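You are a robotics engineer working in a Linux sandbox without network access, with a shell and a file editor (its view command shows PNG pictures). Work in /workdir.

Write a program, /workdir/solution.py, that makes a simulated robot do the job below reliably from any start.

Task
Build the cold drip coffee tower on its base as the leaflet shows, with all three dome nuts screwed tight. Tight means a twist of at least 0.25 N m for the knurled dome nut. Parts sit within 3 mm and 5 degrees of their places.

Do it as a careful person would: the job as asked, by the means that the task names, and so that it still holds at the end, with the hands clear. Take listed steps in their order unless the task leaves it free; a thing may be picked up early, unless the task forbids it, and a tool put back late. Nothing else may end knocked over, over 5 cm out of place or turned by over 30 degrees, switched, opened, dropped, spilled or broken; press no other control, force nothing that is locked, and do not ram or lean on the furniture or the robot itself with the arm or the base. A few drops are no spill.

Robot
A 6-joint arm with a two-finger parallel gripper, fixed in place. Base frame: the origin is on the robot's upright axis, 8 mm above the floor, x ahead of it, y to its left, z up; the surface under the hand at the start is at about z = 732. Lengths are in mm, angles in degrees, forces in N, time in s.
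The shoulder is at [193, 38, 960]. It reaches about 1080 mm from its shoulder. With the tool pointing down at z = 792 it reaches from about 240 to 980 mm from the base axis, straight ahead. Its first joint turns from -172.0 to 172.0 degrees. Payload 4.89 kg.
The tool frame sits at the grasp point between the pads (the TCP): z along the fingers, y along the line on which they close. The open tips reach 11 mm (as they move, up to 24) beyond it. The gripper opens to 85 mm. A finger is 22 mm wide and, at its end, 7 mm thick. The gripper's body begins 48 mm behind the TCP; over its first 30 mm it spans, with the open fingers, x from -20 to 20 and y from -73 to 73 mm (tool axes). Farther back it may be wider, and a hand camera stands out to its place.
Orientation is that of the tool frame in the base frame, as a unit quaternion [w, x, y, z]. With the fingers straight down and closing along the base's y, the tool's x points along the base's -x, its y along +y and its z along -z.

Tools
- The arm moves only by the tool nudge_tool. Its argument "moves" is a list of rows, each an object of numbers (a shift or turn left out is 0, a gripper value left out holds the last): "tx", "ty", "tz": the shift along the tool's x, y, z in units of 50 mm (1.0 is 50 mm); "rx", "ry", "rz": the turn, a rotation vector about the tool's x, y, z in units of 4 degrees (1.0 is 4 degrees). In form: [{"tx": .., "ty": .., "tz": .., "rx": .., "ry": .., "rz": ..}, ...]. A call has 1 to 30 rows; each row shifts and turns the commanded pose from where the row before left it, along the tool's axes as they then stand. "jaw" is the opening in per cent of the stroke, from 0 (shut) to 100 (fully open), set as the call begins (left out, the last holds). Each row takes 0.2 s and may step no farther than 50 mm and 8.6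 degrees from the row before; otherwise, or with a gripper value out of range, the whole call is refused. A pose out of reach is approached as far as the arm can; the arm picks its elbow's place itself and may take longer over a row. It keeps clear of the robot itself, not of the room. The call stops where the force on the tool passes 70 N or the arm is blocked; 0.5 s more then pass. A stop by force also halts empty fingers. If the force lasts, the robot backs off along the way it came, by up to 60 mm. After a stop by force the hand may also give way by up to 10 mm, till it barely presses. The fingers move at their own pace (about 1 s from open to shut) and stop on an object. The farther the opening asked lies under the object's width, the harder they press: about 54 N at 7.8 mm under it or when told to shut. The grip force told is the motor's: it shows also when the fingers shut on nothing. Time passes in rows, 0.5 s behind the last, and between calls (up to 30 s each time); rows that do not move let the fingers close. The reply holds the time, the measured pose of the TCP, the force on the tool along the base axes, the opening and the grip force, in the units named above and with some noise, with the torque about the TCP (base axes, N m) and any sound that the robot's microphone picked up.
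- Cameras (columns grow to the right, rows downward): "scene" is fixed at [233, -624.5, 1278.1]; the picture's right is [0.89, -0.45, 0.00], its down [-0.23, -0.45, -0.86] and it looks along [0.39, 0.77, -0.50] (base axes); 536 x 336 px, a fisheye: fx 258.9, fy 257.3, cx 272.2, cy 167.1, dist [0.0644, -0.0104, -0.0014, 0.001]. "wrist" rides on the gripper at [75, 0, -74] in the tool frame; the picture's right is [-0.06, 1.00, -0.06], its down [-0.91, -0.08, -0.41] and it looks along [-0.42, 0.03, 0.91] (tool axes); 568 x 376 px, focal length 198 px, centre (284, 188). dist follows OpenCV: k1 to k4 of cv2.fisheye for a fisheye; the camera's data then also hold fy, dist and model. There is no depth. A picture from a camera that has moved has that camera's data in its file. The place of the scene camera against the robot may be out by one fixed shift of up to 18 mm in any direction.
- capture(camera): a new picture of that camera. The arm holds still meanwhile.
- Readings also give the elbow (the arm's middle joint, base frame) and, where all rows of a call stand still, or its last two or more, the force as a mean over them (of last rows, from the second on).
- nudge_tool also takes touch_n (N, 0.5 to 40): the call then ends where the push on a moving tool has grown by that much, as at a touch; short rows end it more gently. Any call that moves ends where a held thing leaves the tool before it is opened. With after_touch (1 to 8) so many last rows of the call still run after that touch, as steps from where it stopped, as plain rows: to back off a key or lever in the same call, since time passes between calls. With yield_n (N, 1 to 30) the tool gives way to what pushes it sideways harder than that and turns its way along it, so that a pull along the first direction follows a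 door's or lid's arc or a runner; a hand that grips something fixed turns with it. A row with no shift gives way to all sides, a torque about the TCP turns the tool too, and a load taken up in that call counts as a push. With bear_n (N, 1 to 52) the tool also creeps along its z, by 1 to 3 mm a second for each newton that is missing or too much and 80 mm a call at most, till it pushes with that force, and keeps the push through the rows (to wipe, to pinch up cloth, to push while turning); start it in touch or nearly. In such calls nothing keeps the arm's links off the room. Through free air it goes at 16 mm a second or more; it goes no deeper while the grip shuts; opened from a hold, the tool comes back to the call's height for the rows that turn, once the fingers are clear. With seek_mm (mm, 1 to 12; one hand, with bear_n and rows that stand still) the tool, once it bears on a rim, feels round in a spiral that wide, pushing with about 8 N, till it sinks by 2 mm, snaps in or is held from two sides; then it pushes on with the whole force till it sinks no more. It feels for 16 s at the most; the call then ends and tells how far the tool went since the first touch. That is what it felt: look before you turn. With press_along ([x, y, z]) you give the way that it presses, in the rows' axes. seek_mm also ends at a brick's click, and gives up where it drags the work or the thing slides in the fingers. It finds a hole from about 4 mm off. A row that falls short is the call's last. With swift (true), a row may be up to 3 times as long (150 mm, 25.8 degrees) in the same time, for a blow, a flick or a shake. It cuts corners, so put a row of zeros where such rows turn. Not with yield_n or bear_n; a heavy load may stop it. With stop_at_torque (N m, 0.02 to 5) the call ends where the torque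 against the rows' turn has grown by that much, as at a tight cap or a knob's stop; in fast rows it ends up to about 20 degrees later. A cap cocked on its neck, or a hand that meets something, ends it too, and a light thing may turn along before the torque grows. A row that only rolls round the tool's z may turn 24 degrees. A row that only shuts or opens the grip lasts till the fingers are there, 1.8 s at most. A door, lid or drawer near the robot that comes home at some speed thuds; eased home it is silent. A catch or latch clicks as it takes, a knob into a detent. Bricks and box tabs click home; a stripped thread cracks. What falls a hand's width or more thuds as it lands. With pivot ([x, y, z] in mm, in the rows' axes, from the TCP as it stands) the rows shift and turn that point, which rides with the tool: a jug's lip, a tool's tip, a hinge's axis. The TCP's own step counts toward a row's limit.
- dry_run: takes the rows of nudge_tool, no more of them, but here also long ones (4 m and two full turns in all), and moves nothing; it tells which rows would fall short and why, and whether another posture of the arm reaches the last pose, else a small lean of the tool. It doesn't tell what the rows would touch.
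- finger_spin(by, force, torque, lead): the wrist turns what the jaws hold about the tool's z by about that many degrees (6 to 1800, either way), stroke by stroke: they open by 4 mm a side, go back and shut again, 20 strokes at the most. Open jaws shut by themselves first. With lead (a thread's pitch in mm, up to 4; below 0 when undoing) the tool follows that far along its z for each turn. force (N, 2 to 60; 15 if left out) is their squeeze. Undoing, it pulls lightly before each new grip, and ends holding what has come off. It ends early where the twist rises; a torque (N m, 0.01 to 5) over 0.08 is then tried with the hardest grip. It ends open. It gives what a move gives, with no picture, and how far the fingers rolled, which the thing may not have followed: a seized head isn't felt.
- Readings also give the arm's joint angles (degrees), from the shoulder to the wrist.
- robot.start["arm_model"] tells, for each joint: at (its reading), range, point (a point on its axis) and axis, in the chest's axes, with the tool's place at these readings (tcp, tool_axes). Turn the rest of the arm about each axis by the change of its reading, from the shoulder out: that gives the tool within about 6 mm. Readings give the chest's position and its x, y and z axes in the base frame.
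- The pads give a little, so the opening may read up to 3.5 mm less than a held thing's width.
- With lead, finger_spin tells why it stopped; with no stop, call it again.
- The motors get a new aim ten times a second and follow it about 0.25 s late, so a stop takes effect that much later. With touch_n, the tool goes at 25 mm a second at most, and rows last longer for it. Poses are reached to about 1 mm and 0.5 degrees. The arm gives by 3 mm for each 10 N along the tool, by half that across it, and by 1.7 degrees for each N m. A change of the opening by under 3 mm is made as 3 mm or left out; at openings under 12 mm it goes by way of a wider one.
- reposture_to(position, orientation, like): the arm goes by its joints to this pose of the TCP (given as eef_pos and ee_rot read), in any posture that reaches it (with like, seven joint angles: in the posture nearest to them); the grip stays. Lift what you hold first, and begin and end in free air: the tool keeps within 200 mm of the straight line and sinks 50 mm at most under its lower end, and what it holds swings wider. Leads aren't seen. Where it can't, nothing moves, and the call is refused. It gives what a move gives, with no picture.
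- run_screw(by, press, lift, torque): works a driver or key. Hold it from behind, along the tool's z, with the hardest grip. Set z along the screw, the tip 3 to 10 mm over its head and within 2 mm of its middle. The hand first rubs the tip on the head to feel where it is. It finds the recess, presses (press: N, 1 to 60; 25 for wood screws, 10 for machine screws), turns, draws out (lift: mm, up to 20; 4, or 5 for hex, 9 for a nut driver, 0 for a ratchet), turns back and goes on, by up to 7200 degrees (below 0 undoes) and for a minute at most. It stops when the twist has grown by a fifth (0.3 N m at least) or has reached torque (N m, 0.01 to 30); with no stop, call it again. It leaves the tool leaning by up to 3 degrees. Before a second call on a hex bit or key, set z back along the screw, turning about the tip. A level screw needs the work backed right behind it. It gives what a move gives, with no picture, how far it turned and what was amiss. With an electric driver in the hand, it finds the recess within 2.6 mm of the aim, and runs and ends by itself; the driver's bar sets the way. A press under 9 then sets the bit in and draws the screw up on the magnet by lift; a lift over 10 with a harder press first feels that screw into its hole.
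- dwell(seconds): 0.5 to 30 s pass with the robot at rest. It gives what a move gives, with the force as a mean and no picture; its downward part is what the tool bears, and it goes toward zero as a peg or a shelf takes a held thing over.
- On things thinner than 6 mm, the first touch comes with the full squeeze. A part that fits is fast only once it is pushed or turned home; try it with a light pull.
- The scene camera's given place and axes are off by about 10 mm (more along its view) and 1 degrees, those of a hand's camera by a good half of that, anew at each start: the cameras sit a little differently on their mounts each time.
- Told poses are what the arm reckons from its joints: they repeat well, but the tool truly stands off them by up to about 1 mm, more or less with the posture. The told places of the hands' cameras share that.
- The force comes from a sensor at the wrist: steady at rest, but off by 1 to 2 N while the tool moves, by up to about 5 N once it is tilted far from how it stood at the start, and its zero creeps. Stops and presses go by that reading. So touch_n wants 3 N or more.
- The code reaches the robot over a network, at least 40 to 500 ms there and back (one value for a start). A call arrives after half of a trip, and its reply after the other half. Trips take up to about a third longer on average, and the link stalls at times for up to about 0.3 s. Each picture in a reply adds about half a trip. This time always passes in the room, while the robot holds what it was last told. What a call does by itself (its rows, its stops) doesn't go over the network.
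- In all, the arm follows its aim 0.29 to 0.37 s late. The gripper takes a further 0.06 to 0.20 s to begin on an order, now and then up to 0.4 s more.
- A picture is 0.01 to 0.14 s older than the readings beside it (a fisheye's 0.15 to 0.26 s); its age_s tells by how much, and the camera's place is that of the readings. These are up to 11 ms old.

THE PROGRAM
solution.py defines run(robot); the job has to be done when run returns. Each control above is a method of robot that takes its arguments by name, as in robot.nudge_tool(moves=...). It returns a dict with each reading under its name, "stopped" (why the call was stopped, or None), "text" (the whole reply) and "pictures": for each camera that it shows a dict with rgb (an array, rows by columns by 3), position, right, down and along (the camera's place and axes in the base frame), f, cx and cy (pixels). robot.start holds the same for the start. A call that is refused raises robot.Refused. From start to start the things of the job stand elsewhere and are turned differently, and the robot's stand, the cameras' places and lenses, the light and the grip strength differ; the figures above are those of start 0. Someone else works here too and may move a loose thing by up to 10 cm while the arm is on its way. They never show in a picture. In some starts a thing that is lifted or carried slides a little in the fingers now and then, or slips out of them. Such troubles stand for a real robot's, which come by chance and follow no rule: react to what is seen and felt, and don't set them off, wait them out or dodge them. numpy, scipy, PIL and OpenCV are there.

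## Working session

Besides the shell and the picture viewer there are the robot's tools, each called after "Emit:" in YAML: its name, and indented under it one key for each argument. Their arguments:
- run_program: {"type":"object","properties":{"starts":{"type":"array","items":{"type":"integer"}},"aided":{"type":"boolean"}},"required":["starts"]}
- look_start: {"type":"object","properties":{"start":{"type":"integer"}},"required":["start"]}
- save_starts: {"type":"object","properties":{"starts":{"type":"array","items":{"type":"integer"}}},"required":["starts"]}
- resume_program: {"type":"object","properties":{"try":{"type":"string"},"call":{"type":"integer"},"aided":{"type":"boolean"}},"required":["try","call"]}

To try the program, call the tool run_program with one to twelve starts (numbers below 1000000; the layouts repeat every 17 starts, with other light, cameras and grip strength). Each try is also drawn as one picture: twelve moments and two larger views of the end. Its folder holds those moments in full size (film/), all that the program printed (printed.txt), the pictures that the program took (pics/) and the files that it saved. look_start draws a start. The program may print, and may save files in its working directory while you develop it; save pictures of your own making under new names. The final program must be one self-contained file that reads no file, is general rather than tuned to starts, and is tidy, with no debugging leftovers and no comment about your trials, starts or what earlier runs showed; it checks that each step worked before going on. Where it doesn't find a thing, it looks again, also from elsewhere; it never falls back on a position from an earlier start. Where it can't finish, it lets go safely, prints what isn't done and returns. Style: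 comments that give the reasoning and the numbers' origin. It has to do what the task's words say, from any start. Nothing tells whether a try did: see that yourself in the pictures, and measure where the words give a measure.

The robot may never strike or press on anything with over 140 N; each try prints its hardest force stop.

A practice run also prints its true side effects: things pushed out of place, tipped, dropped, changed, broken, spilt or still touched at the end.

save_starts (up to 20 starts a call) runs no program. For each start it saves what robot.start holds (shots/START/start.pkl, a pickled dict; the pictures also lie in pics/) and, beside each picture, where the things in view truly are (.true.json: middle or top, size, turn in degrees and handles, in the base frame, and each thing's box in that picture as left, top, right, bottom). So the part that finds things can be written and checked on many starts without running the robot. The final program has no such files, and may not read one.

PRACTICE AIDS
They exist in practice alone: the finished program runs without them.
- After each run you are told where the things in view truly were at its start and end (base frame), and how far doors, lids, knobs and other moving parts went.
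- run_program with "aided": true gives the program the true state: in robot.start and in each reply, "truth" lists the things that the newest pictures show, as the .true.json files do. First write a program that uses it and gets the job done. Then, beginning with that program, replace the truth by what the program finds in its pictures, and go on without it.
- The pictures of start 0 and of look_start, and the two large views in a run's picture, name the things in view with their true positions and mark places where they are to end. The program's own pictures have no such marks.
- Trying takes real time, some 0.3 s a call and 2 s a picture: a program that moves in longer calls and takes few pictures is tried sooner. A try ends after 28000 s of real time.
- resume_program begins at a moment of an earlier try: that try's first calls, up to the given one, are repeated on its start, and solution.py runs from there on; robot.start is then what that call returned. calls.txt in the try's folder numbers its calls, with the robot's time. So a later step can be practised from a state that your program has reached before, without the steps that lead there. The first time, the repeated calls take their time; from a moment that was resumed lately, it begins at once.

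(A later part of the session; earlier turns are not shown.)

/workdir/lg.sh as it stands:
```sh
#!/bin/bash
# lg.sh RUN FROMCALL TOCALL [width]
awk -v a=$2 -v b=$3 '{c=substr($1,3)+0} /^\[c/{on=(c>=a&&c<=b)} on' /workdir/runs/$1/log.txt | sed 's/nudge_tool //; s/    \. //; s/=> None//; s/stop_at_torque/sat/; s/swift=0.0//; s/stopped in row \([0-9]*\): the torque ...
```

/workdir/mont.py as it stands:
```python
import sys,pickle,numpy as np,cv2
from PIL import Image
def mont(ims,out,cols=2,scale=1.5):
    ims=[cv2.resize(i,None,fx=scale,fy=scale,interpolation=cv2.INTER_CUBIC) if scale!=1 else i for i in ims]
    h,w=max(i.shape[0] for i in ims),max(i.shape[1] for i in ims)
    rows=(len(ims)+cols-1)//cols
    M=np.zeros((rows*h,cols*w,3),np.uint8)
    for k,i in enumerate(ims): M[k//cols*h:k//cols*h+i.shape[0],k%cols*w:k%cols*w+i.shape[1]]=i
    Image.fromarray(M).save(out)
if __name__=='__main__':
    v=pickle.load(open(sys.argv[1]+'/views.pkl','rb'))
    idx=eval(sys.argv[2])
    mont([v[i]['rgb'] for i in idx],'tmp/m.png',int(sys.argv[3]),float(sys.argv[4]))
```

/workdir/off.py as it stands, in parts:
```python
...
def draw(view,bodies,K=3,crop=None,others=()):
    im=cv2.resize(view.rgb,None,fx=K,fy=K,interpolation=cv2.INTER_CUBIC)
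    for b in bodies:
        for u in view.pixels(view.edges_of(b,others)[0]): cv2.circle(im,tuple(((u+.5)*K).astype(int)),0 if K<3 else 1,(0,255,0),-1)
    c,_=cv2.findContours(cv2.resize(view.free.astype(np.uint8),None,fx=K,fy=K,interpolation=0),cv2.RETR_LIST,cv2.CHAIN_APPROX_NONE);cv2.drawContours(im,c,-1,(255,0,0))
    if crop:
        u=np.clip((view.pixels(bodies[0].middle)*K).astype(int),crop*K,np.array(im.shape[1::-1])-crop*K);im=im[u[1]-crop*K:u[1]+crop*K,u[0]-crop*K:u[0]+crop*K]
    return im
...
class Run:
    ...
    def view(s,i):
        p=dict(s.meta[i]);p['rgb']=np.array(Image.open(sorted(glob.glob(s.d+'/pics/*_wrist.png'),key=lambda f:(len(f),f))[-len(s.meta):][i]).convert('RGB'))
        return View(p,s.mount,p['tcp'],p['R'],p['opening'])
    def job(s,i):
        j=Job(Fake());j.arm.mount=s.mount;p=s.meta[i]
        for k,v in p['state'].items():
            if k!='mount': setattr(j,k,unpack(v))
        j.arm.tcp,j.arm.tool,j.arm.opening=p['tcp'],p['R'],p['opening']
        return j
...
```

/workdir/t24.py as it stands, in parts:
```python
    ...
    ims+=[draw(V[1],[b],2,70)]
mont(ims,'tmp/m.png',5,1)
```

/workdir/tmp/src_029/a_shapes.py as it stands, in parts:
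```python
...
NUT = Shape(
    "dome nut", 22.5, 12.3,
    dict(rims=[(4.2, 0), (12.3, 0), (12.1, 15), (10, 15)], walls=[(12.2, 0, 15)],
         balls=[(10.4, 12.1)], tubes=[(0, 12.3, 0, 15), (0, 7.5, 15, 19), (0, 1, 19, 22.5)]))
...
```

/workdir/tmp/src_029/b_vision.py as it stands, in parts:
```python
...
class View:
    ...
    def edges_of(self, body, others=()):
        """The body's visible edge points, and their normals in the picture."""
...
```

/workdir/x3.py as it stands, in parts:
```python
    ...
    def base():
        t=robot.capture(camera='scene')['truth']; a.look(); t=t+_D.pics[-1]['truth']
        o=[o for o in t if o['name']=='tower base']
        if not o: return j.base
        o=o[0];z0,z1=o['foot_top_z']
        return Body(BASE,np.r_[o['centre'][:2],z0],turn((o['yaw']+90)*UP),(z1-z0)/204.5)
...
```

Emit:
run_program:
  starts: [21,29,33,36,37,38,39,40,41,42,43,44]
  aided: true

```text
start 21: the program ran to its end; ended at 1562 s after 665 calls; force stops 0; side effects: none; picture: runs/029_start21/film.png
truly, at the start (base frame, mm): drip flask middle [838.0, -167.0, 767.0], turned -101.0 degrees; tower shelf middle [1014.0, 215.0, 739.0], turned -135.0 degrees; tower shelf middle [836.0, 292.0, 739.0], turned -3.0 degrees; coffee cylinder middle [906.0, -193.0, 761.0], turned -160.0 degrees; ceramic filter middle [815.0, 148.0, 771.0], turned 116.0 degrees; drip spreader middle [768.0, -224.0, 742.0], turned 49.0 degrees; tower pillar middle [788.0, -50.0, 764.0], turned -140.0 degrees; tower pillar middle [672.0, -97.0, 764.0], turned -173.0 degrees; tower pillar middle [624.0, -49.0, 764.0], turned 121.0 degrees; water vessel middle [731.0, 29.0, 771.0], turned -44.0 degrees; tower lid middle [637.0, -191.0, 747.0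], turned -79.0 degrees; knurled dome nut middle [752.0, 155.0, 744.0], turned -108.0 degrees; knurled dome nut middle [817.0, 82.0, 744.0], turned 78.0 degrees; knurled dome nut middle [588.0, -67.0, 744.0], turned 7.0 degrees
truly, at the end (base frame, mm): drip flask middle [874.0, -14.0, 781.0], turned -118.0 degrees; tower shelf middle [887.0, -23.0, 920.0], turned -121.0 degrees; tower shelf middle [874.0, 2.0, 847.0], turned 0.0 degrees; coffee cylinder middle [874.0, -14.0, 847.0], turned -117.0 degrees; drip spreader middle [874.0, -14.0, 878.0], turned 90.0 degrees; tower pillar middle [815.0, -48.0, 883.0], turned -116.0 degrees; tower pillar middle [930.0, -48.0, 883.0], turned -139.0 degrees; tower pillar middle [874.0, 52.0, 883.0], turned 154.0 degrees; water vessel middle [873.0, -14.0, 950.0], turned -42.0 degrees; tower lid middle [873.0, -14.0, 996.0], turned -55.0 degrees; knurled dome nut middle [931.0, -49.0, 938.0], turned -180.0 degrees; knurled dome nut middle [814.0, -48.0, 938.0], turned 85.0 degrees; knurled dome nut middle [873.0, 52.0, 938.0], turned -35.0 degrees; tower base middle [873.0, -15.0, 837.0], turned -120.0 degrees; drip tower leaflet middle [1175.0, -38.0, 860.0], turned -116.0 degrees
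Setback: the flask is not where it was seen
Setback: the dome nut is not where it was seen
The tower is built.
built 14 calls 665 pics 201 clock 1562 real 2384 cpu 163

start 29: the program ran to its end; ended at 1255 s after 607 calls; force stops 0; side effects: none; picture: runs/029_start29/film.png
truly, at the start (base frame, mm): drip flask middle [793.0, 2.0, 769.0], turned -34.0 degrees; tower shelf middle [1069.0, 40.0, 744.0], turned -114.0 degrees; tower shelf middle [862.0, 119.0, 744.0], turned -120.0 degrees; coffee cylinder middle [767.0, -188.0, 764.0], turned 43.0 degrees; ceramic filter middle [563.0, -198.0, 773.0], turned -144.0 degrees; drip spreader middle [990.0, 183.0, 747.0], turned -160.0 degrees; tower pillar middle [923.0, 215.0, 766.0], turned 114.0 degrees; tower pillar middle [640.0, -115.0, 766.0], turned -35.0 degrees; tower pillar middle [743.0, 104.0, 766.0], turned -160.0 degrees; water vessel middle [659.0, -38.0, 773.0], turned -46.0 degrees; tower lid middle [677.0, -165.0, 751.0], turned 84.0 degrees; knurled dome nut middle [802.0, -256.0, 749.0], turned 80.0 degrees; knurled dome nut middle [921.0, 24.0, 749.0], turned -153.0 degrees; knurled dome nut middle [581.0, -101.0, 749.0], turned 166.0 degrees; filter lid middle [490.0, -373.0, 753.0], turned -163.0 degrees; filter cup middle [572.0, -416.0, 765.0], turned 179.0 degrees
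truly, at the end (base frame, mm): drip flask middle [878.0, -115.0, 782.0], turned -79.0 degrees; tower shelf middle [887.0, -127.0, 909.0], turned -141.0 degrees; tower shelf middle [887.0, -127.0, 842.0], turned -140.0 degrees; coffee cylinder middle [877.0, -115.0, 842.0], turned 73.0 degrees; drip spreader middle [878.0, -115.0, 871.0], turned -170.0 degrees; tower pillar middle [916.0, -163.0, 875.0], turned 79.0 degrees; tower pillar middle [817.0, -126.0, 875.0], turned 5.0 degrees; tower pillar middle [899.0, -58.0, 875.0], turned -175.0 degrees; water vessel middle [877.0, -116.0, 936.0], turned -51.0 degrees; tower lid middle [877.0, -117.0, 978.0], turned 94.0 degrees; knurled dome nut middle [899.0, -58.0, 925.0], turned -179.0 degrees; knurled dome nut middle [817.0, -126.0, 924.0], turned -81.0 degrees; knurled dome nut middle [916.0, -163.0, 925.0], turned -80.0 degrees; tower base middle [877.0, -116.0, 833.0], turned -140.0 degrees; drip tower leaflet middle [1104.0, -233.0, 873.0], turned -121.0 degrees
Setback: stopped on the way: stopped in row 5: the held thing left the tool; the commanded pose is now the measured one
The tower is built.
built 14 calls 607 pics 180 clock 1255 real 1973 cpu 98

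start 33: the program ran to its end; ended at 1349 s after 681 calls; force stops 0; side effects: none; picture: runs/029_start33/film.png
truly, at the start (base frame, mm): drip flask middle [821.0, -52.0, 766.0], turned -78.0 degrees; tower shelf middle [1075.0, -68.0, 739.0], turned 44.0 degrees; tower shelf middle [960.0, 112.0, 739.0], turned -114.0 degrees; coffee cylinder middle [797.0, -356.0, 761.0], turned 33.0 degrees; ceramic filter middle [860.0, 17.0, 770.0], turned 172.0 degrees; drip spreader middle [955.0, -38.0, 742.0], turned -179.0 degrees; tower pillar middle [691.0, -258.0, 763.0], turned -169.0 degrees; tower pillar middle [985.0, 20.0, 763.0], turned 110.0 degrees; tower pillar middle [882.0, -366.0, 763.0], turned 73.0 degrees; water vessel middle [679.0, -94.0, 770.0], turned 63.0 degrees; tower lid middle [839.0, -273.0, 747.0], turned -68.0 degrees; knurled dome nut middle [742.0, -177.0, 744.0], turned 55.0 degrees; knurled dome nut middle [619.0, -191.0, 744.0], turned -5.0 degrees; knurled dome nut middle [775.0, 56.0, 744.0], turned 73.0 degrees; filter lid middle [508.0, -299.0, 747.0], turned -94.0 degrees
truly, at the end (base frame, mm): drip flask middle [866.0, -115.0, 780.0], turned -40.0 degrees; tower shelf middle [851.0, -107.0, 918.0], turned 64.0 degrees; tower shelf middle [867.0, -131.0, 845.0], turned -176.0 degrees; coffee cylinder middle [866.0, -115.0, 845.0], turned 45.0 degrees; drip spreader middle [865.0, -116.0, 877.0], turned -138.0 degrees; tower pillar middle [920.0, -78.0, 882.0], turned -111.0 degrees; tower pillar middle [870.0, -180.0, 882.0], turned 132.0 degrees; tower pillar middle [805.0, -86.0, 882.0], turned 113.0 degrees; water vessel middle [866.0, -115.0, 947.0], turned 70.0 degrees; tower lid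 middle [865.0, -115.0, 993.0], turned -53.0 degrees; knurled dome nut middle [871.0, -181.0, 935.0], turned 15.0 degrees; knurled dome nut middle [921.0, -77.0, 935.0], turned -31.0 degrees; knurled dome nut middle [806.0, -86.0, 935.0], turned 19.0 degrees; tower base middle [866.0, -115.0, 835.0], turned -56.0 degrees; drip tower leaflet middle [1125.0, -317.0, 859.0], turned -122.0 degrees
The tower is built.
built 14 calls 681 pics 156 clock 1349 real 2648 cpu 85

start 36: the program ran to its end; ended at 1156 s after 552 calls; force stops 0; side effects: none; picture: runs/029_start36/film.png
truly, at the start (base frame, mm): drip flask middle [763.0, -20.0, 776.0], turned 105.0 degrees; tower shelf middle [982.0, 7.0, 748.0], turned -163.0 degrees; tower shelf middle [852.0, 163.0, 748.0], turned 129.0 degrees; coffee cylinder middle [676.0, -285.0, 770.0], turned 157.0 degrees; ceramic filter middle [676.0, -41.0, 780.0], turned -31.0 degrees; drip spreader middle [978.0, 182.0, 751.0], turned -156.0 degrees; tower pillar middle [788.0, -218.0, 773.0], turned -158.0 degrees; tower pillar middle [764.0, 54.0, 773.0], turned -117.0 degrees; tower pillar middle [689.0, 37.0, 773.0], turned -85.0 degrees; water vessel middle [624.0, -154.0, 780.0], turned -128.0 degrees; tower lid middle [526.0, -209.0, 756.0], turned -116.0 degrees; knurled dome nut middle [776.0, -304.0, 753.0], turned -20.0 degrees; knurled dome nut middle [823.0, 20.0, 753.0], turned -21.0 degrees; knurled dome nut middle [730.0, -84.0, 753.0], turned -144.0 degrees; filter press middle [463.0, -413.0, 761.0], turned -97.0 degrees; filter plate middle [458.0, -508.0, 750.0], turned -134.0 degrees
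truly, at the end (base frame, mm): drip flask middle [876.0, -116.0, 790.0], turned 98.0 degrees; tower shelf middle [889.0, -127.0, 931.0], turned -134.0 degrees; tower shelf middle [861.0, -120.0, 857.0], turned 106.0 degrees; coffee cylinder middle [877.0, -115.0, 857.0], turned -158.0 degrees; drip spreader middle [878.0, -116.0, 889.0], turned -161.0 degrees; tower pillar middle [811.0, -135.0, 894.0], turned -150.0 degrees; tower pillar middle [894.0, -50.0, 894.0], turned -121.0 degrees; tower pillar middle [926.0, -163.0, 894.0], turned -98.0 degrees; water vessel middle [878.0, -116.0, 962.0], turned -121.0 degrees; tower lid middle [877.0, -116.0, 1009.0], turned -92.0 degrees; knurled dome nut middle [925.0, -163.0, 949.0], turned -87.0 degrees; knurled dome nut middle [893.0, -50.0, 949.0], turned -112.0 degrees; knurled dome nut middle [811.0, -135.0, 949.0], turned 124.0 degrees; tower base middle [876.0, -116.0, 847.0], turned -134.0 degrees; drip tower leaflet middle [1093.0, -246.0, 869.0], turned -140.0 degrees
The tower is built.
built 14 calls 552 pics 154 clock 1156 real 1703 cpu 90

start 37: the program did not end by itself; ended at 815 s after 292 calls; force stops 0; side effects: none; picture: runs/029_start37/film.png
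truly, at the start (base frame, mm): drip flask middle [697.0, -463.0, 770.0], turned -168.0 degrees; tower shelf middle [1015.0, -157.0, 743.0], turned 35.0 degrees; tower shelf middle [891.0, -72.0, 743.0], turned -165.0 degrees; coffee cylinder middle [598.0, -480.0, 765.0], turned 16.0 degrees; ceramic filter middle [873.0, -213.0, 774.0], turned 96.0 degrees; drip spreader middle [726.0, -124.0, 746.0], turned -60.0 degrees; tower pillar middle [670.0, -345.0, 767.0], turned -120.0 degrees; tower pillar middle [638.0, -264.0, 767.0], turned -86.0 degrees; tower pillar middle [583.0, -327.0, 767.0], turned -172.0 degrees; water vessel middle [545.0, -430.0, 774.0], turned -154.0 degrees; tower lid middle [468.0, -307.0, 751.0], turned 122.0 degrees; knurled dome nut middle [940.0, -305.0, 748.0], turned -135.0 degrees; knurled dome nut middle [601.0, -158.0, 748.0], turned 129.0 degrees; knurled dome nut middle [524.0, -270.0, 748.0], turned 14.0 degrees
truly, at the end (base frame, mm): drip flask middle [697.0, -463.0, 770.0], turned -168.0 degrees; tower shelf middle [1015.0, -157.0, 743.0], turned 35.0 degrees; tower shelf middle [891.0, -72.0, 743.0], turned -165.0 degrees; coffee cylinder middle [598.0, -480.0, 765.0], turned 16.0 degrees; ceramic filter middle [873.0, -213.0, 774.0], turned 96.0 degrees; drip spreader middle [726.0, -124.0, 746.0], turned -60.0 degrees; tower pillar middle [670.0, -345.0, 767.0], turned -120.0 degrees; tower pillar middle [638.0, -264.0, 767.0], turned -86.0 degrees; tower pillar middle [583.0, -327.0, 767.0], turned -172.0 degrees; water vessel middle [545.0, -430.0, 774.0], turned -154.0 degrees; tower lid middle [468.0, -307.0, 751.0], turned 122.0 degrees; knurled dome nut middle [940.0, -305.0, 748.0], turned -135.0 degrees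; knurled dome nut middle [601.0, -158.0, 748.0], turned 129.0 degrees; knurled dome nut middle [524.0, -270.0, 748.0], turned 14.0 degrees; tower base middle [797.0, -351.0, 837.0], turned -169.0 degrees; drip tower leaflet middle [987.0, -491.0, 876.0], turned -147.0 degrees
Setback: the flask can't be taken where it is
Setback: the flask can't be taken where it is
Setback: the flask can't be taken where it is
Setback: the flask can't be taken where it is
Setback: the flask can't be taken where it is

start 38: the program ran to its end; ended at 1546 s after 617 calls; force stops 0; side effects: none; picture: runs/029_start38/film.png
truly, at the start (base frame, mm): drip flask middle [838.0, -167.0, 767.0], turned -100.0 degrees; tower shelf middle [1014.0, 215.0, 739.0], turned -135.0 degrees; tower shelf middle [836.0, 292.0, 739.0], turned -3.0 degrees; coffee cylinder middle [906.0, -193.0, 761.0], turned -160.0 degrees; ceramic filter middle [815.0, 148.0, 771.0], turned 116.0 degrees; drip spreader middle [768.0, -224.0, 742.0], turned 49.0 degrees; tower pillar middle [788.0, -50.0, 764.0], turned -140.0 degrees; tower pillar middle [672.0, -96.0, 764.0], turned -173.0 degrees; tower pillar middle [624.0, -49.0, 764.0], turned 121.0 degrees; water vessel middle [731.0, 29.0, 771.0], turned -44.0 degrees; tower lid middle [637.0, -191.0, 747.0], turned -79.0 degrees; knurled dome nut middle [752.0, 155.0, 744.0], turned -108.0 degrees; knurled dome nut middle [817.0, 82.0, 744.0], turned 78.0 degrees; knurled dome nut middle [588.0, -67.0, 744.0], turned 7.0 degrees; filter lid middle [517.0, -185.0, 748.0], turned -81.0 degrees; filter cup middle [621.0, -323.0, 760.0], turned -174.0 degrees
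truly, at the end (base frame, mm): drip flask middle [873.0, -10.0, 781.0], turned -124.0 degrees; tower shelf middle [886.0, -18.0, 920.0], turned -125.0 degrees; tower shelf middle [875.0, 7.0, 847.0], turned -5.0 degrees; coffee cylinder middle [874.0, -9.0, 847.0], turned -122.0 degrees; drip spreader middle [874.0, -9.0, 878.0], turned 86.0 degrees; tower pillar middle [878.0, 57.0, 883.0], turned -117.0 degrees; tower pillar middle [928.0, -48.0, 883.0], turned -143.0 degrees; tower pillar middle [812.0, -38.0, 883.0], turned 149.0 degrees; water vessel middle [873.0, -10.0, 950.0], turned -46.0 degrees; tower lid middle [873.0, -9.0, 996.0], turned -60.0 degrees; knurled dome nut middle [878.0, 57.0, 938.0], turned -178.0 degrees; knurled dome nut middle [812.0, -38.0, 938.0], turned 68.0 degrees; knurled dome nut middle [928.0, -48.0, 938.0], turned -50.0 degrees; tower base middle [873.0, -10.0, 837.0], turned -125.0 degrees; drip tower leaflet middle [1175.0, -38.0, 860.0], turned -116.0 degrees
Setback: the shelf is not where it was seen
The tower is built.
built 14 calls 617 pics 174 clock 1546 real 2212 cpu 124

start 39: the program ran to its end; ended at 1635 s after 687 calls; force stops 0; side effects: none; picture: runs/029_start39/film.png
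truly, at the start (base frame, mm): drip flask middle [764.0, -217.0, 783.0], turned -141.0 degrees; tower shelf middle [1045.0, 70.0, 755.0], turned 64.0 degrees; tower shelf middle [909.0, 196.0, 755.0], turned 43.0 degrees; coffee cylinder middle [552.0, -96.0, 778.0], turned 5.0 degrees; ceramic filter middle [685.0, -9.0, 787.0], turned -172.0 degrees; drip spreader middle [783.0, -321.0, 759.0], turned 124.0 degrees; tower pillar middle [673.0, -112.0, 780.0], turned -75.0 degrees; tower pillar middle [709.0, -153.0, 780.0], turned 96.0 degrees; tower pillar middle [709.0, 78.0, 780.0], turned -46.0 degrees; water vessel middle [608.0, -6.0, 788.0], turned -51.0 degrees; tower lid middle [668.0, -199.0, 764.0], turned -161.0 degrees; knurled dome nut middle [647.0, 46.0, 761.0], turned 90.0 degrees; knurled dome nut middle [732.0, 35.0, 761.0], turned 11.0 degrees; knurled dome nut middle [760.0, 140.0, 761.0], turned 42.0 degrees; filter press middle [419.0, -308.0, 769.0], turned -114.0 degrees; filter lid middle [463.0, -225.0, 763.0], turned -89.0 degrees
truly, at the end (base frame, mm): drip flask middle [765.0, -23.0, 797.0], turned 167.0 degrees; tower shelf middle [748.0, -19.0, 938.0], turned 77.0 degrees; tower shelf middle [748.0, -19.0, 864.0], turned 76.0 degrees; coffee cylinder middle [765.0, -22.0, 864.0], turned 12.0 degrees; drip spreader middle [764.0, -23.0, 896.0], turned 125.0 degrees; tower pillar middle [699.0, -7.0, 901.0], turned 80.0 degrees; tower pillar middle [811.0, 26.0, 901.0], turned -70.0 degrees; water vessel middle [608.0, -6.0, 788.0], turned -51.0 degrees; tower lid middle [668.0, -199.0, 764.0], turned -161.0 degrees; knurled dome nut middle [647.0, 46.0, 761.0], turned 90.0 degrees; knurled dome nut middle [784.0, -88.0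, 955.0], turned -44.0 degrees; knurled dome nut middle [811.0, 26.0, 955.0], turned -14.0 degrees; drip tower leaflet middle [1083.0, -216.0, 886.0], turned -136.0 degrees; tower base middle [764.0, -24.0, 854.0], turned -163.0 degrees; black grading screen middle [1064.0, 253.0, 763.0], turned -107.0 degrees
Setback: the dome nut is not where it was seen
Setback: the dome nut is not where it was seen
Setback: the dome nut is not where it was seen
Setback: the dome nut is not where it was seen
Setback: the dome nut is not where it was seen
Setback: the dome nut is not where it was seen
Not done: the dome nut is not built in; the water vessel is not built in; the lid is not built in
built 11 calls 687 pics 240 clock 1635 real 1984 cpu 152

start 40: the program ran to its end; ended at 1393 s after 593 calls; force stops 0; side effects: none; picture: runs/029_start40/film.png
truly, at the start (base frame, mm): drip flask middle [711.0, -183.0, 777.0], turned -153.0 degrees; tower shelf middle [1065.0, 126.0, 750.0], turned -158.0 degrees; tower shelf middle [893.0, 177.0, 750.0], turned -123.0 degrees; coffee cylinder middle [795.0, 97.0, 772.0], turned 19.0 degrees; ceramic filter middle [763.0, -244.0, 781.0], turned 63.0 degrees; drip spreader middle [874.0, -196.0, 753.0], turned 63.0 degrees; tower pillar middle [858.0, 288.0, 774.0], turned -98.0 degrees; tower pillar middle [680.0, -65.0, 774.0], turned 84.0 degrees; tower pillar middle [762.0, 149.0, 774.0], turned -39.0 degrees; water vessel middle [939.0, -374.0, 782.0], turned -21.0 degrees; tower lid middle [613.0, -128.0, 758.0], turned -4.0 degrees; knurled dome nut middle [693.0, 15.0, 755.0], turned -53.0 degrees; knurled dome nut middle [751.0, -119.0, 755.0], turned 10.0 degrees; knurled dome nut middle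 [847.0, 51.0, 755.0], turned 46.0 degrees; filter press middle [451.0, -374.0, 763.0], turned -128.0 degrees; filter lid middle [570.0, -242.0, 757.0], turned -94.0 degrees
truly, at the end (base frame, mm): drip flask middle [884.0, -69.0, 791.0], turned -75.0 degrees; tower shelf middle [891.0, -84.0, 929.0], turned -153.0 degrees; tower shelf middle [891.0, -84.0, 857.0], turned -152.0 degrees; coffee cylinder middle [884.0, -71.0, 857.0], turned 18.0 degrees; ceramic filter middle [884.0, -71.0, 869.0], turned 98.0 degrees; drip spreader middle [884.0, -71.0, 888.0], turned 54.0 degrees; tower pillar middle [914.0, -128.0, 893.0], turned -111.0 degrees; tower pillar middle [919.0, -14.0, 893.0], turned 106.0 degrees; tower pillar middle [817.0, -67.0, 893.0], turned -28.0 degrees; water vessel middle [883.0, -71.0, 959.0], turned -1.0 degrees; tower lid middle [883.0, -71.0, 1005.0], turned 12.0 degrees; knurled dome nut middle [919.0, -14.0, 946.0], turned -57.0 degrees; knurled dome nut middle [915.0, -128.0, 946.0], turned 11.0 degrees; knurled dome nut middle [817.0, -67.0, 946.0], turned 58.0 degrees; tower base middle [884.0, -70.0, 846.0], turned -152.0 degrees; drip tower leaflet middle [1167.0, -153.0, 877.0], turned -121.0 degrees
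Setback: the shelf is not where it was seen
The tower is built.
built 14 calls 593 pics 175 clock 1393 real 2112 cpu 108

start 41: the program ran to its end; ended at 1286 s after 611 calls; force stops 0; side effects: none; picture: runs/029_start41/film.png
truly, at the start (base frame, mm): drip flask middle [778.0, -195.0, 776.0], turned 127.0 degrees; tower shelf middle [986.0, 175.0, 750.0], turned 72.0 degrees; tower shelf middle [830.0, 245.0, 750.0], turned 163.0 degrees; coffee cylinder middle [661.0, -242.0, 771.0], turned 118.0 degrees; ceramic filter middle [516.0, -113.0, 779.0], turned -73.0 degrees; drip spreader middle [553.0, -152.0, 753.0], turned -23.0 degrees; tower pillar middle [768.0, 72.0, 773.0], turned 104.0 degrees; tower pillar middle [578.0, -28.0, 773.0], turned -1.0 degrees; tower pillar middle [753.0, 156.0, 773.0], turned -82.0 degrees; water vessel middle [632.0, 32.0, 780.0], turned -122.0 degrees; tower lid middle [695.0, -131.0, 758.0], turned -73.0 degrees; knurled dome nut middle [682.0, 154.0, 755.0], turned 70.0 degrees; knurled dome nut middle [848.0, 111.0, 755.0], turned 161.0 degrees; knurled dome nut middle [633.0, -79.0, 755.0], turned 28.0 degrees; filter press middle [389.0, -419.0, 765.0], turned -103.0 degrees; filter plate middle [488.0, -401.0, 754.0], turned -145.0 degrees
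truly, at the end (base frame, mm): drip flask middle [813.0, -68.0, 789.0], turned 126.0 degrees; tower shelf middle [810.0, -52.0, 916.0], turned 9.0 degrees; tower shelf middle [800.0, -77.0, 849.0], turned 129.0 degrees; coffee cylinder middle [812.0, -67.0, 849.0], turned 123.0 degrees; drip spreader middle [812.0, -67.0, 878.0], turned -23.0 degrees; tower pillar middle [803.0, -7.0, 882.0], turned 101.0 degrees; tower pillar middle [764.0, -106.0, 882.0], turned -13.0 degrees; water vessel middle [812.0, -67.0, 943.0], turned -136.0 degrees; tower lid middle [812.0, -67.0, 985.0], turned -63.0 degrees; knurled dome nut middle [803.0, -7.0, 932.0], turned -50.0 degrees; knurled dome nut middle [765.0, -106.0, 932.0], turned 33.0 degrees; knurled dome nut middle [870.0, -90.0, 932.0], turned -73.0 degrees; tower base middle [812.0, -68.0, 839.0], turned -111.0 degrees; drip tower leaflet middle [1039.0, -170.0, 888.0], turned -120.0 degrees
Setback: the water vessel is not where it was seen
The tower is built.
built 14 calls 611 pics 173 clock 1286 real 1958 cpu 105

start 42: the program ran to its end; ended at 1506 s after 667 calls; force stops 0; side effects: none; picture: runs/029_start42/film.png
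truly, at the start (base frame, mm): drip flask middle [528.0, -751.0, 775.0], turned -147.0 degrees; tower shelf middle [774.0, -431.0, 747.0], turned 115.0 degrees; tower shelf middle [669.0, -309.0, 747.0], turned -127.0 degrees; coffee cylinder middle [303.0, -497.0, 770.0], turned -178.0 degrees; ceramic filter middle [402.0, -380.0, 779.0], turned -150.0 degrees; drip spreader middle [386.0, -633.0, 750.0], turned -149.0 degrees; tower pillar middle [853.0, -313.0, 772.0], turned -25.0 degrees; tower pillar middle [463.0, -574.0, 772.0], turned 41.0 degrees; tower pillar middle [339.0, -422.0, 772.0], turned -68.0 degrees; water vessel middle [506.0, -654.0, 779.0], turned 136.0 degrees; tower lid middle [308.0, -618.0, 755.0], turned -65.0 degrees; knurled dome nut middle [495.0, -285.0, 752.0], turned 56.0 degrees; knurled dome nut middle [501.0, -404.0, 752.0], turned -65.0 degrees; knurled dome nut middle [434.0, -417.0, 752.0], turned -144.0 degrees
truly, at the end (base frame, mm): drip flask middle [612.0, -537.0, 789.0], turned -140.0 degrees; tower shelf middle [618.0, -521.0, 932.0], turned -21.0 degrees; tower shelf middle [623.0, -549.0, 857.0], turned -141.0 degrees; coffee cylinder middle [612.0, -536.0, 857.0], turned -164.0 degrees; tower pillar middle [655.0, -589.0, 894.0], turned -52.0 degrees; tower pillar middle [544.0, -547.0, 894.0], turned 39.0 degrees; tower pillar middle [637.0, -472.0, 894.0], turned -45.0 degrees; water vessel middle [611.0, -537.0, 962.0], turned 144.0 degrees; tower lid middle [611.0, -537.0, 1010.0], turned -28.0 degrees; knurled dome nut middle [544.0, -547.0, 950.0], turned 180.0 degrees; knurled dome nut middle [655.0, -590.0, 950.0], turned 81.0 degrees; knurled dome nut middle [637.0, -472.0, 950.0], turned 12.0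 degrees; tower base middle [612.0, -536.0, 846.0], turned -141.0 degrees; drip tower leaflet middle [817.0, -673.0, 875.0], turned -139.0 degrees
Setback: stopped on the way: stopped in row 19: the held thing left the tool; the commanded pose is now the measured one
The tower is built.
built 14 calls 667 pics 197 clock 1506 real 2076 cpu 127

start 43: the program ran to its end; ended at 1134 s after 544 calls; force stops 0; side effects: none; picture: runs/029_start43/film.png
truly, at the start (base frame, mm): drip flask middle [675.0, -129.0, 779.0], turned 66.0 degrees; tower shelf middle [953.0, 75.0, 750.0], turned 30.0 degrees; tower shelf middle [795.0, 240.0, 750.0], turned -15.0 degrees; coffee cylinder middle [559.0, -52.0, 774.0], turned 67.0 degrees; ceramic filter middle [550.0, -215.0, 783.0], turned -105.0 degrees; drip spreader middle [498.0, -144.0, 753.0], turned -56.0 degrees; tower pillar middle [468.0, -86.0, 776.0], turned 128.0 degrees; tower pillar middle [669.0, 142.0, 776.0], turned -94.0 degrees; tower pillar middle [769.0, 110.0, 776.0], turned -42.0 degrees; water vessel middle [687.0, -229.0, 784.0], turned -144.0 degrees; tower lid middle [498.0, 4.0, 759.0], turned -14.0 degrees; knurled dome nut middle [558.0, 29.0, 756.0], turned -124.0 degrees; knurled dome nut middle [605.0, -14.0, 756.0], turned -8.0 degrees; knurled dome nut middle [607.0, -139.0, 756.0], turned 49.0 degrees; filter cup middle [469.0, -345.0, 767.0], turned -108.0 degrees; filter lid middle [366.0, -288.0, 757.0], turned -86.0 degrees
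truly, at the end (base frame, mm): drip flask middle [804.0, -35.0, 794.0], turned 144.0 degrees; tower shelf middle [788.0, -30.0, 941.0], turned 76.0 degrees; tower shelf middle [816.0, -23.0, 864.0], turned -44.0 degrees; coffee cylinder middle [805.0, -36.0, 864.0], turned 64.0 degrees; drip spreader middle [805.0, -36.0, 897.0], turned -31.0 degrees; tower pillar middle [824.0, -102.0, 902.0], turned 137.0 degrees; tower pillar middle [854.0, 17.0, 902.0], turned -105.0 degrees; tower pillar middle [736.0, -18.0, 902.0], turned -49.0 degrees; water vessel middle [805.0, -34.0, 973.0], turned -123.0 degrees; tower lid middle [805.0, -35.0, 1022.0], turned -8.0 degrees; knurled dome nut middle [735.0, -18.0, 960.0], turned -118.0 degrees; knurled dome nut middle [824.0, -103.0, 960.0], turned -5.0 degrees; knurled dome nut middle [853.0, 17.0, 960.0], turned 73.0 degrees; tower base middle [804.0, -35.0, 853.0], turned -164.0 degrees; drip tower leaflet middle [973.0, -249.0, 879.0], turned -125.0 degrees
The tower is built.
built 14 calls 544 pics 151 clock 1134 real 1730 cpu 80

start 44: the program did not end by itself; ended at 197 s after 84 calls; force stops 0; side effects: none; picture: runs/029_start44/film.png
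truly, at the start (base frame, mm): drip flask middle [667.0, -35.0, 772.0], turned 131.0 degrees; tower shelf middle [947.0, 170.0, 746.0], turned -132.0 degrees; tower shelf middle [800.0, 307.0, 746.0], turned -73.0 degrees; coffee cylinder middle [648.0, -200.0, 767.0], turned 56.0 degrees; ceramic filter middle [796.0, -155.0, 775.0], turned -160.0 degrees; drip spreader middle [668.0, 150.0, 749.0], turned -24.0 degrees; tower pillar middle [545.0, -6.0, 769.0], turned -155.0 degrees; tower pillar middle [524.0, 37.0, 769.0], turned 62.0 degrees; tower pillar middle [772.0, 170.0, 769.0], turned -62.0 degrees; water vessel middle [629.0, 73.0, 776.0], turned 26.0 degrees; tower lid middle [532.0, -71.0, 753.0], turned -179.0 degrees; knurled dome nut middle [692.0, -111.0, 751.0], turned -146.0 degrees; knurled dome nut middle [724.0, 158.0, 751.0], turned 114.0 degrees; knurled dome nut middle [564.0, -161.0, 751.0], turned 23.0 degrees; filter cup middle [530.0, -235.0, 767.0], turned -81.0 degrees; filter press middle [376.0, -315.0, 761.0], turned -113.0 degrees
truly, at the end (base frame, mm): drip flask middle [667.0, -35.0, 772.0], turned 131.0 degrees; tower shelf middle [947.0, 170.0, 746.0], turned -132.0 degrees; tower shelf middle [800.0, 307.0, 746.0], turned -73.0 degrees; coffee cylinder middle [648.0, -200.0, 767.0], turned 56.0 degrees; ceramic filter middle [796.0, -155.0, 775.0], turned -160.0 degrees; drip spreader middle [668.0, 150.0, 749.0], turned -24.0 degrees; tower pillar middle [545.0, -6.0, 769.0], turned -155.0 degrees; tower pillar middle [524.0, 37.0, 769.0], turned 62.0 degrees; tower pillar middle [772.0, 170.0, 769.0], turned -62.0 degrees; water vessel middle [629.0, 73.0, 776.0], turned 26.0 degrees; tower lid middle [532.0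, -71.0, 753.0], turned -179.0 degrees; knurled dome nut middle [692.0, -111.0, 751.0], turned -146.0 degrees; knurled dome nut middle [724.0, 158.0, 751.0], turned 114.0 degrees; knurled dome nut middle [564.0, -161.0, 751.0], turned 23.0 degrees; tower base middle [845.0, 17.0, 837.0], turned -68.0 degrees; drip tower leaflet middle [1025.0, -142.0, 881.0], turned -116.0 degrees
Setback: the flask is not where it was seen
```

```bash
cd /workdir; for s in 37 44; do ls runs/029_start$s; cat runs/029_start$s/printed.txt; tail -n 5 runs/029_start$s/calls.txt | cut -c1-200; ls runs/029_start$s/pics | tail -3; done; grep -nE "Setback|identify|seek_lost|seen\?" runs/029_start39/log.txt | tail -32 | cut -c1-170
```

```text
calls.txt
film
film.png
pics
printed.txt
solution.py
Setback: the flask can't be taken where it is
Setback: the flask can't be taken where it is
Setback: the flask can't be taken where it is
Setback: the flask can't be taken where it is
Setback: the flask can't be taken where it is
288 807.2 s capture
289 810.8 s nudge_tool
290 811.2 s capture
291 814.6 s nudge_tool
292 815.0 s capture
333_wrist.png
335_wrist.json
335_wrist.png
calls.txt
film
film.png
pics
printed.txt
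solution.py
Setback: the flask is not where it was seen
80 189.7 s capture
81 193.0 s nudge_tool
82 193.2 s capture
83 196.4 s nudge_tool
84 196.6 s capture
102_wrist.png
105_wrist.json
105_wrist.png
631:[c518 p165 t1207] seek_lost  => (dome nut@[647.83  45.95 749.72] lean0.0 err[ 0.8 -0.   0.7] tilt0) 
641:[c523 p167 t1220] seen? dome nut@[647.69  45.89 749.62] lean0.0 err[ 0.7 -0.1  0.6] tilt0 m0.79
645:[c526 p168 t1224] seen? dome nut@[646.19  44.39 749.62] lean0.0 err[-0.8 -1.6  0.6] tilt0 m0.00
646:[c526 p168 t1224] !! locate Setback: the dome nut is not where it was seen
647:[c526 p168 t1224] !! take Setback: the dome nut is not where it was seen
648:[c526 p168 t1224] !! add_part Setback: the dome nut is not where it was seen
674:[c566 p187 t1317] seen? dome nut@[648.08  45.89 749.41] lean0.0 err[ 1.1 -0.1  0.4] tilt0 m0.90
675:[c566 p187 t1317] identify  => ((0.90, dome nut@[648.08  45.89 749.41] lean0.0 err[ 1.1 -0.1  0.4] tilt0)) 
676:[c566 p187 t1317] seek_lost  => (dome nut@[648.08  45.89 749.41] lean0.0 err[ 1.1 -0.1  0.4] tilt0) 
686:[c571 p189 t1329] seen? dome nut@[647.65  45.95 749.6 ] lean0.0 err[ 0.7 -0.1  0.6] tilt0 m0.80
690:[c574 p190 t1334] seen? dome nut@[646.15  44.45 749.6 ] lean0.0 err[-0.8 -1.6  0.6] tilt0 m0.00
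691:[c574 p190 t1334] !! locate Setback: the dome nut is not where it was seen
692:[c574 p190 t1334] !! take Setback: the dome nut is not where it was seen
693:[c574 p190 t1334] !! add_part Setback: the dome nut is not where it was seen
719:[c614 p209 t1437] seen? dome nut@[647.79  45.98 749.62] lean0.0 err[ 0.8 -0.   0.6] tilt0 m0.88
720:[c614 p209 t1437] identify  => ((0.88, dome nut@[647.79  45.98 749.62] lean0.0 err[ 0.8 -0.   0.6] tilt0)) 
721:[c614 p209 t1437] seek_lost  => (dome nut@[647.79  45.98 749.62] lean0.0 err[ 0.8 -0.   0.6] tilt0) 
731:[c619 p211 t1450] seen? dome nut@[647.83  45.98 749.66] lean0.0 err[ 0.8 -0.   0.7] tilt0 m0.84
735:[c622 p212 t1454] seen? dome nut@[646.33  44.48 749.66] lean0.0 err[-0.7 -1.5  0.7] tilt0 m0.00
736:[c622 p212 t1454] !! locate Setback: the dome nut is not where it was seen
737:[c622 p212 t1454] !! take Setback: the dome nut is not where it was seen
738:[c622 p212 t1454] !! add_part Setback: the dome nut is not where it was seen
764:[c662 p231 t1550] seen? dome nut@[647.99  46.07 749.55] lean0.0 err[1.  0.1 0.6] tilt0 m0.88
765:[c662 p231 t1550] identify  => ((0.88, dome nut@[647.99  46.07 749.55] lean0.0 err[1.  0.1 0.6] tilt0)) 
768:[c666 p233 t1564] seen? dome nut@[923.21 -87.22 761.91] lean90.0 err[  50.2   26.8 -182.1] tilt0 m0.51
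769:[c666 p233 t1564] identify  => ((0.45, dome nut@[923.21 -87.22 761.91] lean90.0 err[  50.2   26.8 -182.1] tilt0)) 
770:[c666 p233 t1564] seek_lost  => (dome nut@[923.21 -87.22 761.91] lean90.0 err[  50.2   26.8 -182.1] tilt0, dome nut@[647.99  46.07 749.55] lean0.0 err[1.  0.1 0.6] ti
779:[c670 p235 t1574] seen? dome nut@[922.13 -91.21 761.9 ] lean90.0 err[  49.1   22.8 -182.1] tilt0 m0.54
798:[c686 p239 t1631] seen? dome nut@[916.95 -88.34 761.92] lean90.0 err[ 106.  -114.3 -182.1] tilt0 m0.13
799:[c686 p239 t1631] !! locate Setback: the dome nut is not where it was seen
800:[c686 p239 t1631] !! make_way Setback: the dome nut is not where it was seen
801:[c686 p239 t1631] !! add_part Setback: the dome nut is not where it was seen
```

```bash
cd /workdir && ./lg.sh 029_start39 518 527 200; cat > t26.py <<'EOF'
from off import *
r=Run('029_start39');j=r.job(168);b=j.loose[0];v=r.view(168)
print(b.shape.name,len(v.edges_of(b)[0]),len(v.edges_of(b,[j.base]+j.built)[0]),v.eye,j.base.place)
ims=[draw(v,[b],1)]
j=r.job(234);b=[x for x in j.loose if x.shape is NUT][0]
ims+=[draw(r.view(i),[b],1,others=[j.base]+j.built) for i in (232,233)]
print([(len(r.view(i).edges_of(b,[j.base]+j.built)[0]),r.view(i).edges_of(b,[j.base]+j.built)[2]) for i in (232,233)])
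for s in (37,44):
    F=sorted(glob.glob(f'runs/029_start{s}/pics/*_wrist.png'))
    print(len(F))
    ims+=[np.array(Image.open(F[k]).convert('RGB')) for k in (23,-2,-1)]
mont(ims,'tmp/m.png',3,.9)
EOF
python3 t26.py
```

```text
[c518 p165 t1207] seen? dome nut@[647.83 45.95 749.72] lean0.0 err[ 0.8 -0. 0.7] tilt0 m0.89
[c518 p165 t1207] identify => ((0.89 dome nut@[647.83 45.95 749.72] lean0.0 err[ 0.8 -0. 0.7] tilt0)) 
[c518 p165 t1207] seek_lost => (dome nut@[647.83 45.95 749.72] lean0.0 err[ 0.8 -0. 0.7] tilt0) 
[c518 p165 t1207] find_parts 
 lid@[ 667.81 -199.49 749.36] lean0.0 err[-0.2 -0.5 0.4] tilt0
 water vessel@[607.81 -5.49 749.36] lean0.0 err[-0.2 0.5 0.4] tilt0
 dome nut@[647.83 45.95 749.72] lean0.0 err[ 0.8 -0. 0.7] tilt0
[c518 p165 t1207] MARK add_part 518 built 11
[c518 p165 t1207] plan => (14.16 grip(h44 t0 w25.0) -11.11) 
[c519 p165 t1212] moves=2 jaw=48.17 -> [640.8 45.6 868.3] F [-0.2 0.6 -1.0] T [-0.06 -0.05 -0.05] o 42.9 0.0 
[c520 p165 t1215] moves=10 -> [648.4 46.4 867.1] F [0.0 0.0 -1.9] T [0.02 0.0 -0.02] o 42.9 0.0 
[c522 p166 t1220] moves=16 -> [648.2 46.0 816.9] F [0.0 -0.2 -1.0] T [0.04 0.0 -0.01] o 42.9 0.0 
[c523 p167 t1220] seen? dome nut@[647.69 45.89 749.62] lean0.0 err[ 0.7 -0.1 0.6] tilt0 m0.79
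[c523 p167 t1220] locate => dome nut@[647.69 45.89 749.62] lean0.0 err[ 0.7 -0.1 0.6] tilt0 
[c524 p167 t1222] moves=3 -> [647.6 46.6 802.7] F [0.3 -0.1 -1.7] T [0.03 0.05 -0.01] o 42.9 0.0 
[c525 p167 t1224] moves=7 touch_n=5.0 -> [647.6 45.9 775.6] F [-0.3 -0.6 -0.9] T [0.1 -0.04 0.0] o 42.9 0.0 
[c526 p168 t1224] seen? dome nut@[646.19 44.39 749.62] lean0.0 err[-0.8 -1.6 0.6] tilt0 m0.00
[c526 p168 t1224] !! locate Setback: the dome nut is not where it was seen
[c526 p168 t1224] !! take Setback: the dome nut is not where it was seen
[c526 p168 t1224] !! add_part Setback: the dome nut is not where it was seen
[c527 p168 t1227] moves=8 -> [647.7 45.8 835.7] F [-0.3 0.0 -2.0] T [0.02 -0.03 -0.04] o 42.9 0.0 
[c527 p168 t1227] back_off 
dome nut 91 91 [584.21 -13.78 858.66] [830.09 -61.88 749.34]
[(71, np.float64(0.8452380952380952)), (0, np.float64(0.0))]
137
41
```

View /workdir/tmp/m.png

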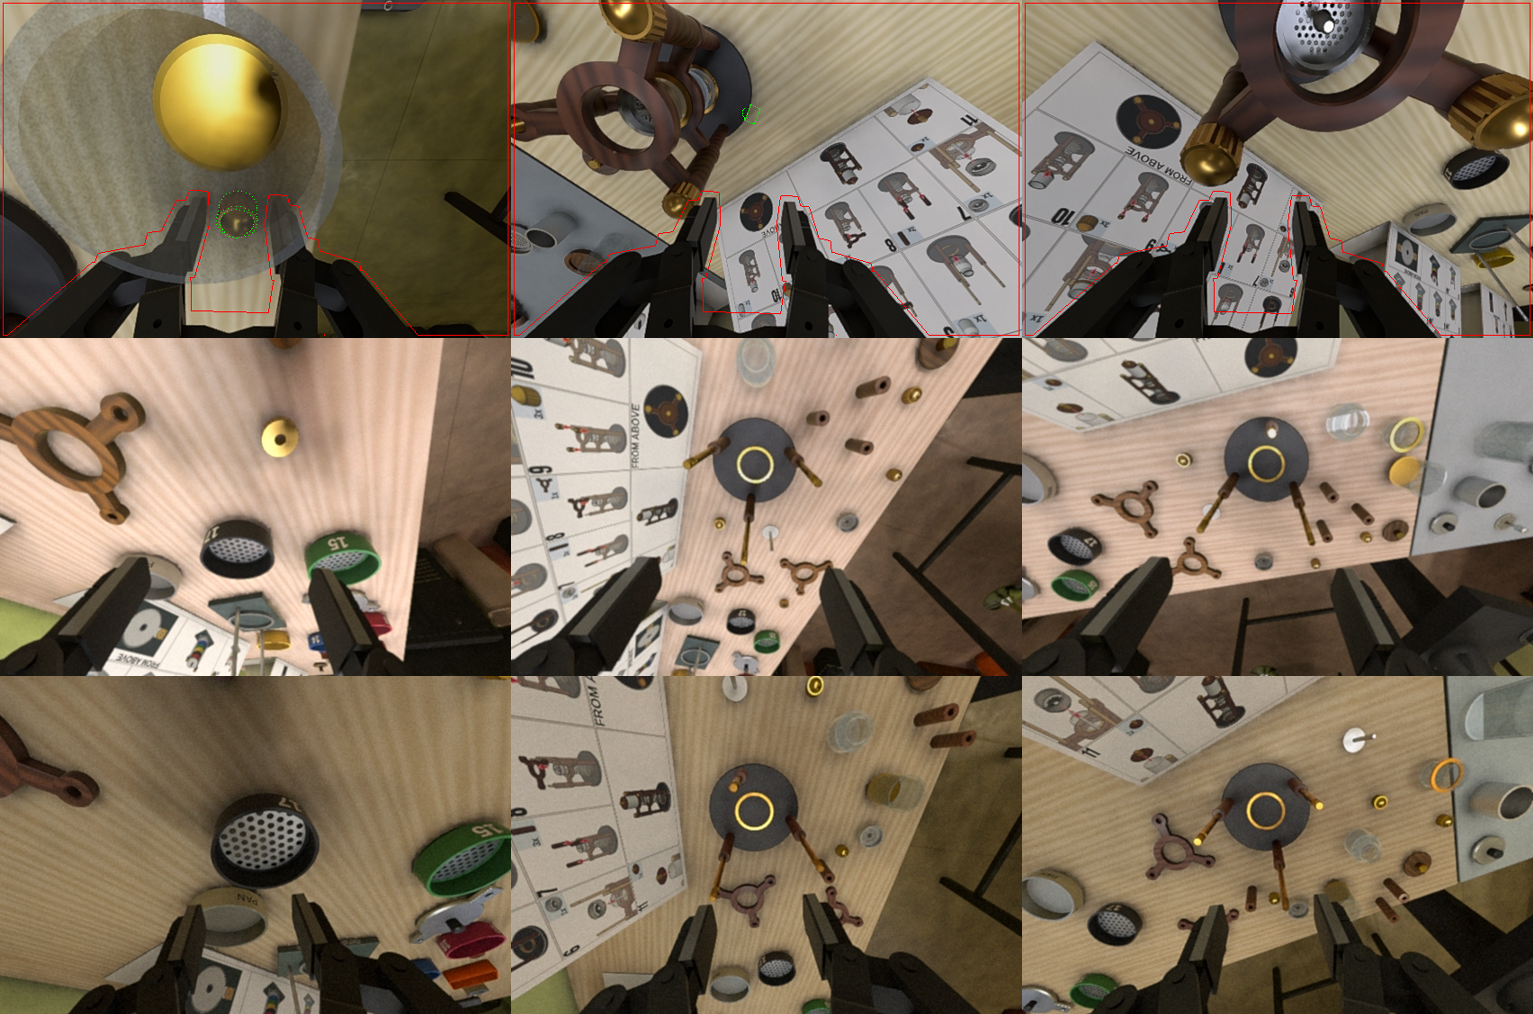

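Emit:
save_starts:
  starts: [37,44]

```text
shots/37: start.pkl, pics/000_scene.true.json, pics/000_wrist.true.json
shots/44: start.pkl, pics/000_scene.true.json, pics/000_wrist.true.json
```

```bash
cd /workdir && ls runs/029_start44/pics | head -8; cat runs/029_start44/pics/105_wrist.json; echo; ls -la --time-style=full-iso runs/029_start44/pics/105_wrist.png runs/029_start44/film.png runs/029_start37/pics/335_wrist.png runs/029_start37/film.png runs/029_start43/film.png runs/029_start33/film.png| cut -c30-; head -3 runs/029_start44/calls.txt; free -m
```

```text
000_scene.json
000_scene.png
000_wrist.json
000_wrist.png
003_wrist.json
003_wrist.png
005_wrist.json
005_wrist.png
{"position": [897.2, -44.2, 1107.8], "right": [-0.803, -0.5936, 0.0531], "down": [-0.5336, 0.7558, 0.3796], "along": [-0.2654, 0.2764, -0.9237], "f": 233.4, "cx": 284.0, "cy": 188.0, "age_s": 0.094}
503 1970-01-01 00:00:00.000000000 +0000 runs/029_start33/film.png
436 1970-01-01 00:00:00.000000000 +0000 runs/029_start37/film.png
497 1970-01-01 00:00:00.000000000 +0000 runs/029_start37/pics/335_wrist.png
294 1970-01-01 00:00:00.000000000 +0000 runs/029_start43/film.png
724 1970-01-01 00:00:00.000000000 +0000 runs/029_start44/film.png
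997 1970-01-01 00:00:00.000000000 +0000 runs/029_start44/pics/105_wrist.png
1 6.2 s nudge_tool
2 6.4 s capture
3 10.2 s nudge_tool
               total        used        free      shared  buff/cache   available
Mem:            3983         389        3468          13         358        3594
Swap:              0           0           0
```

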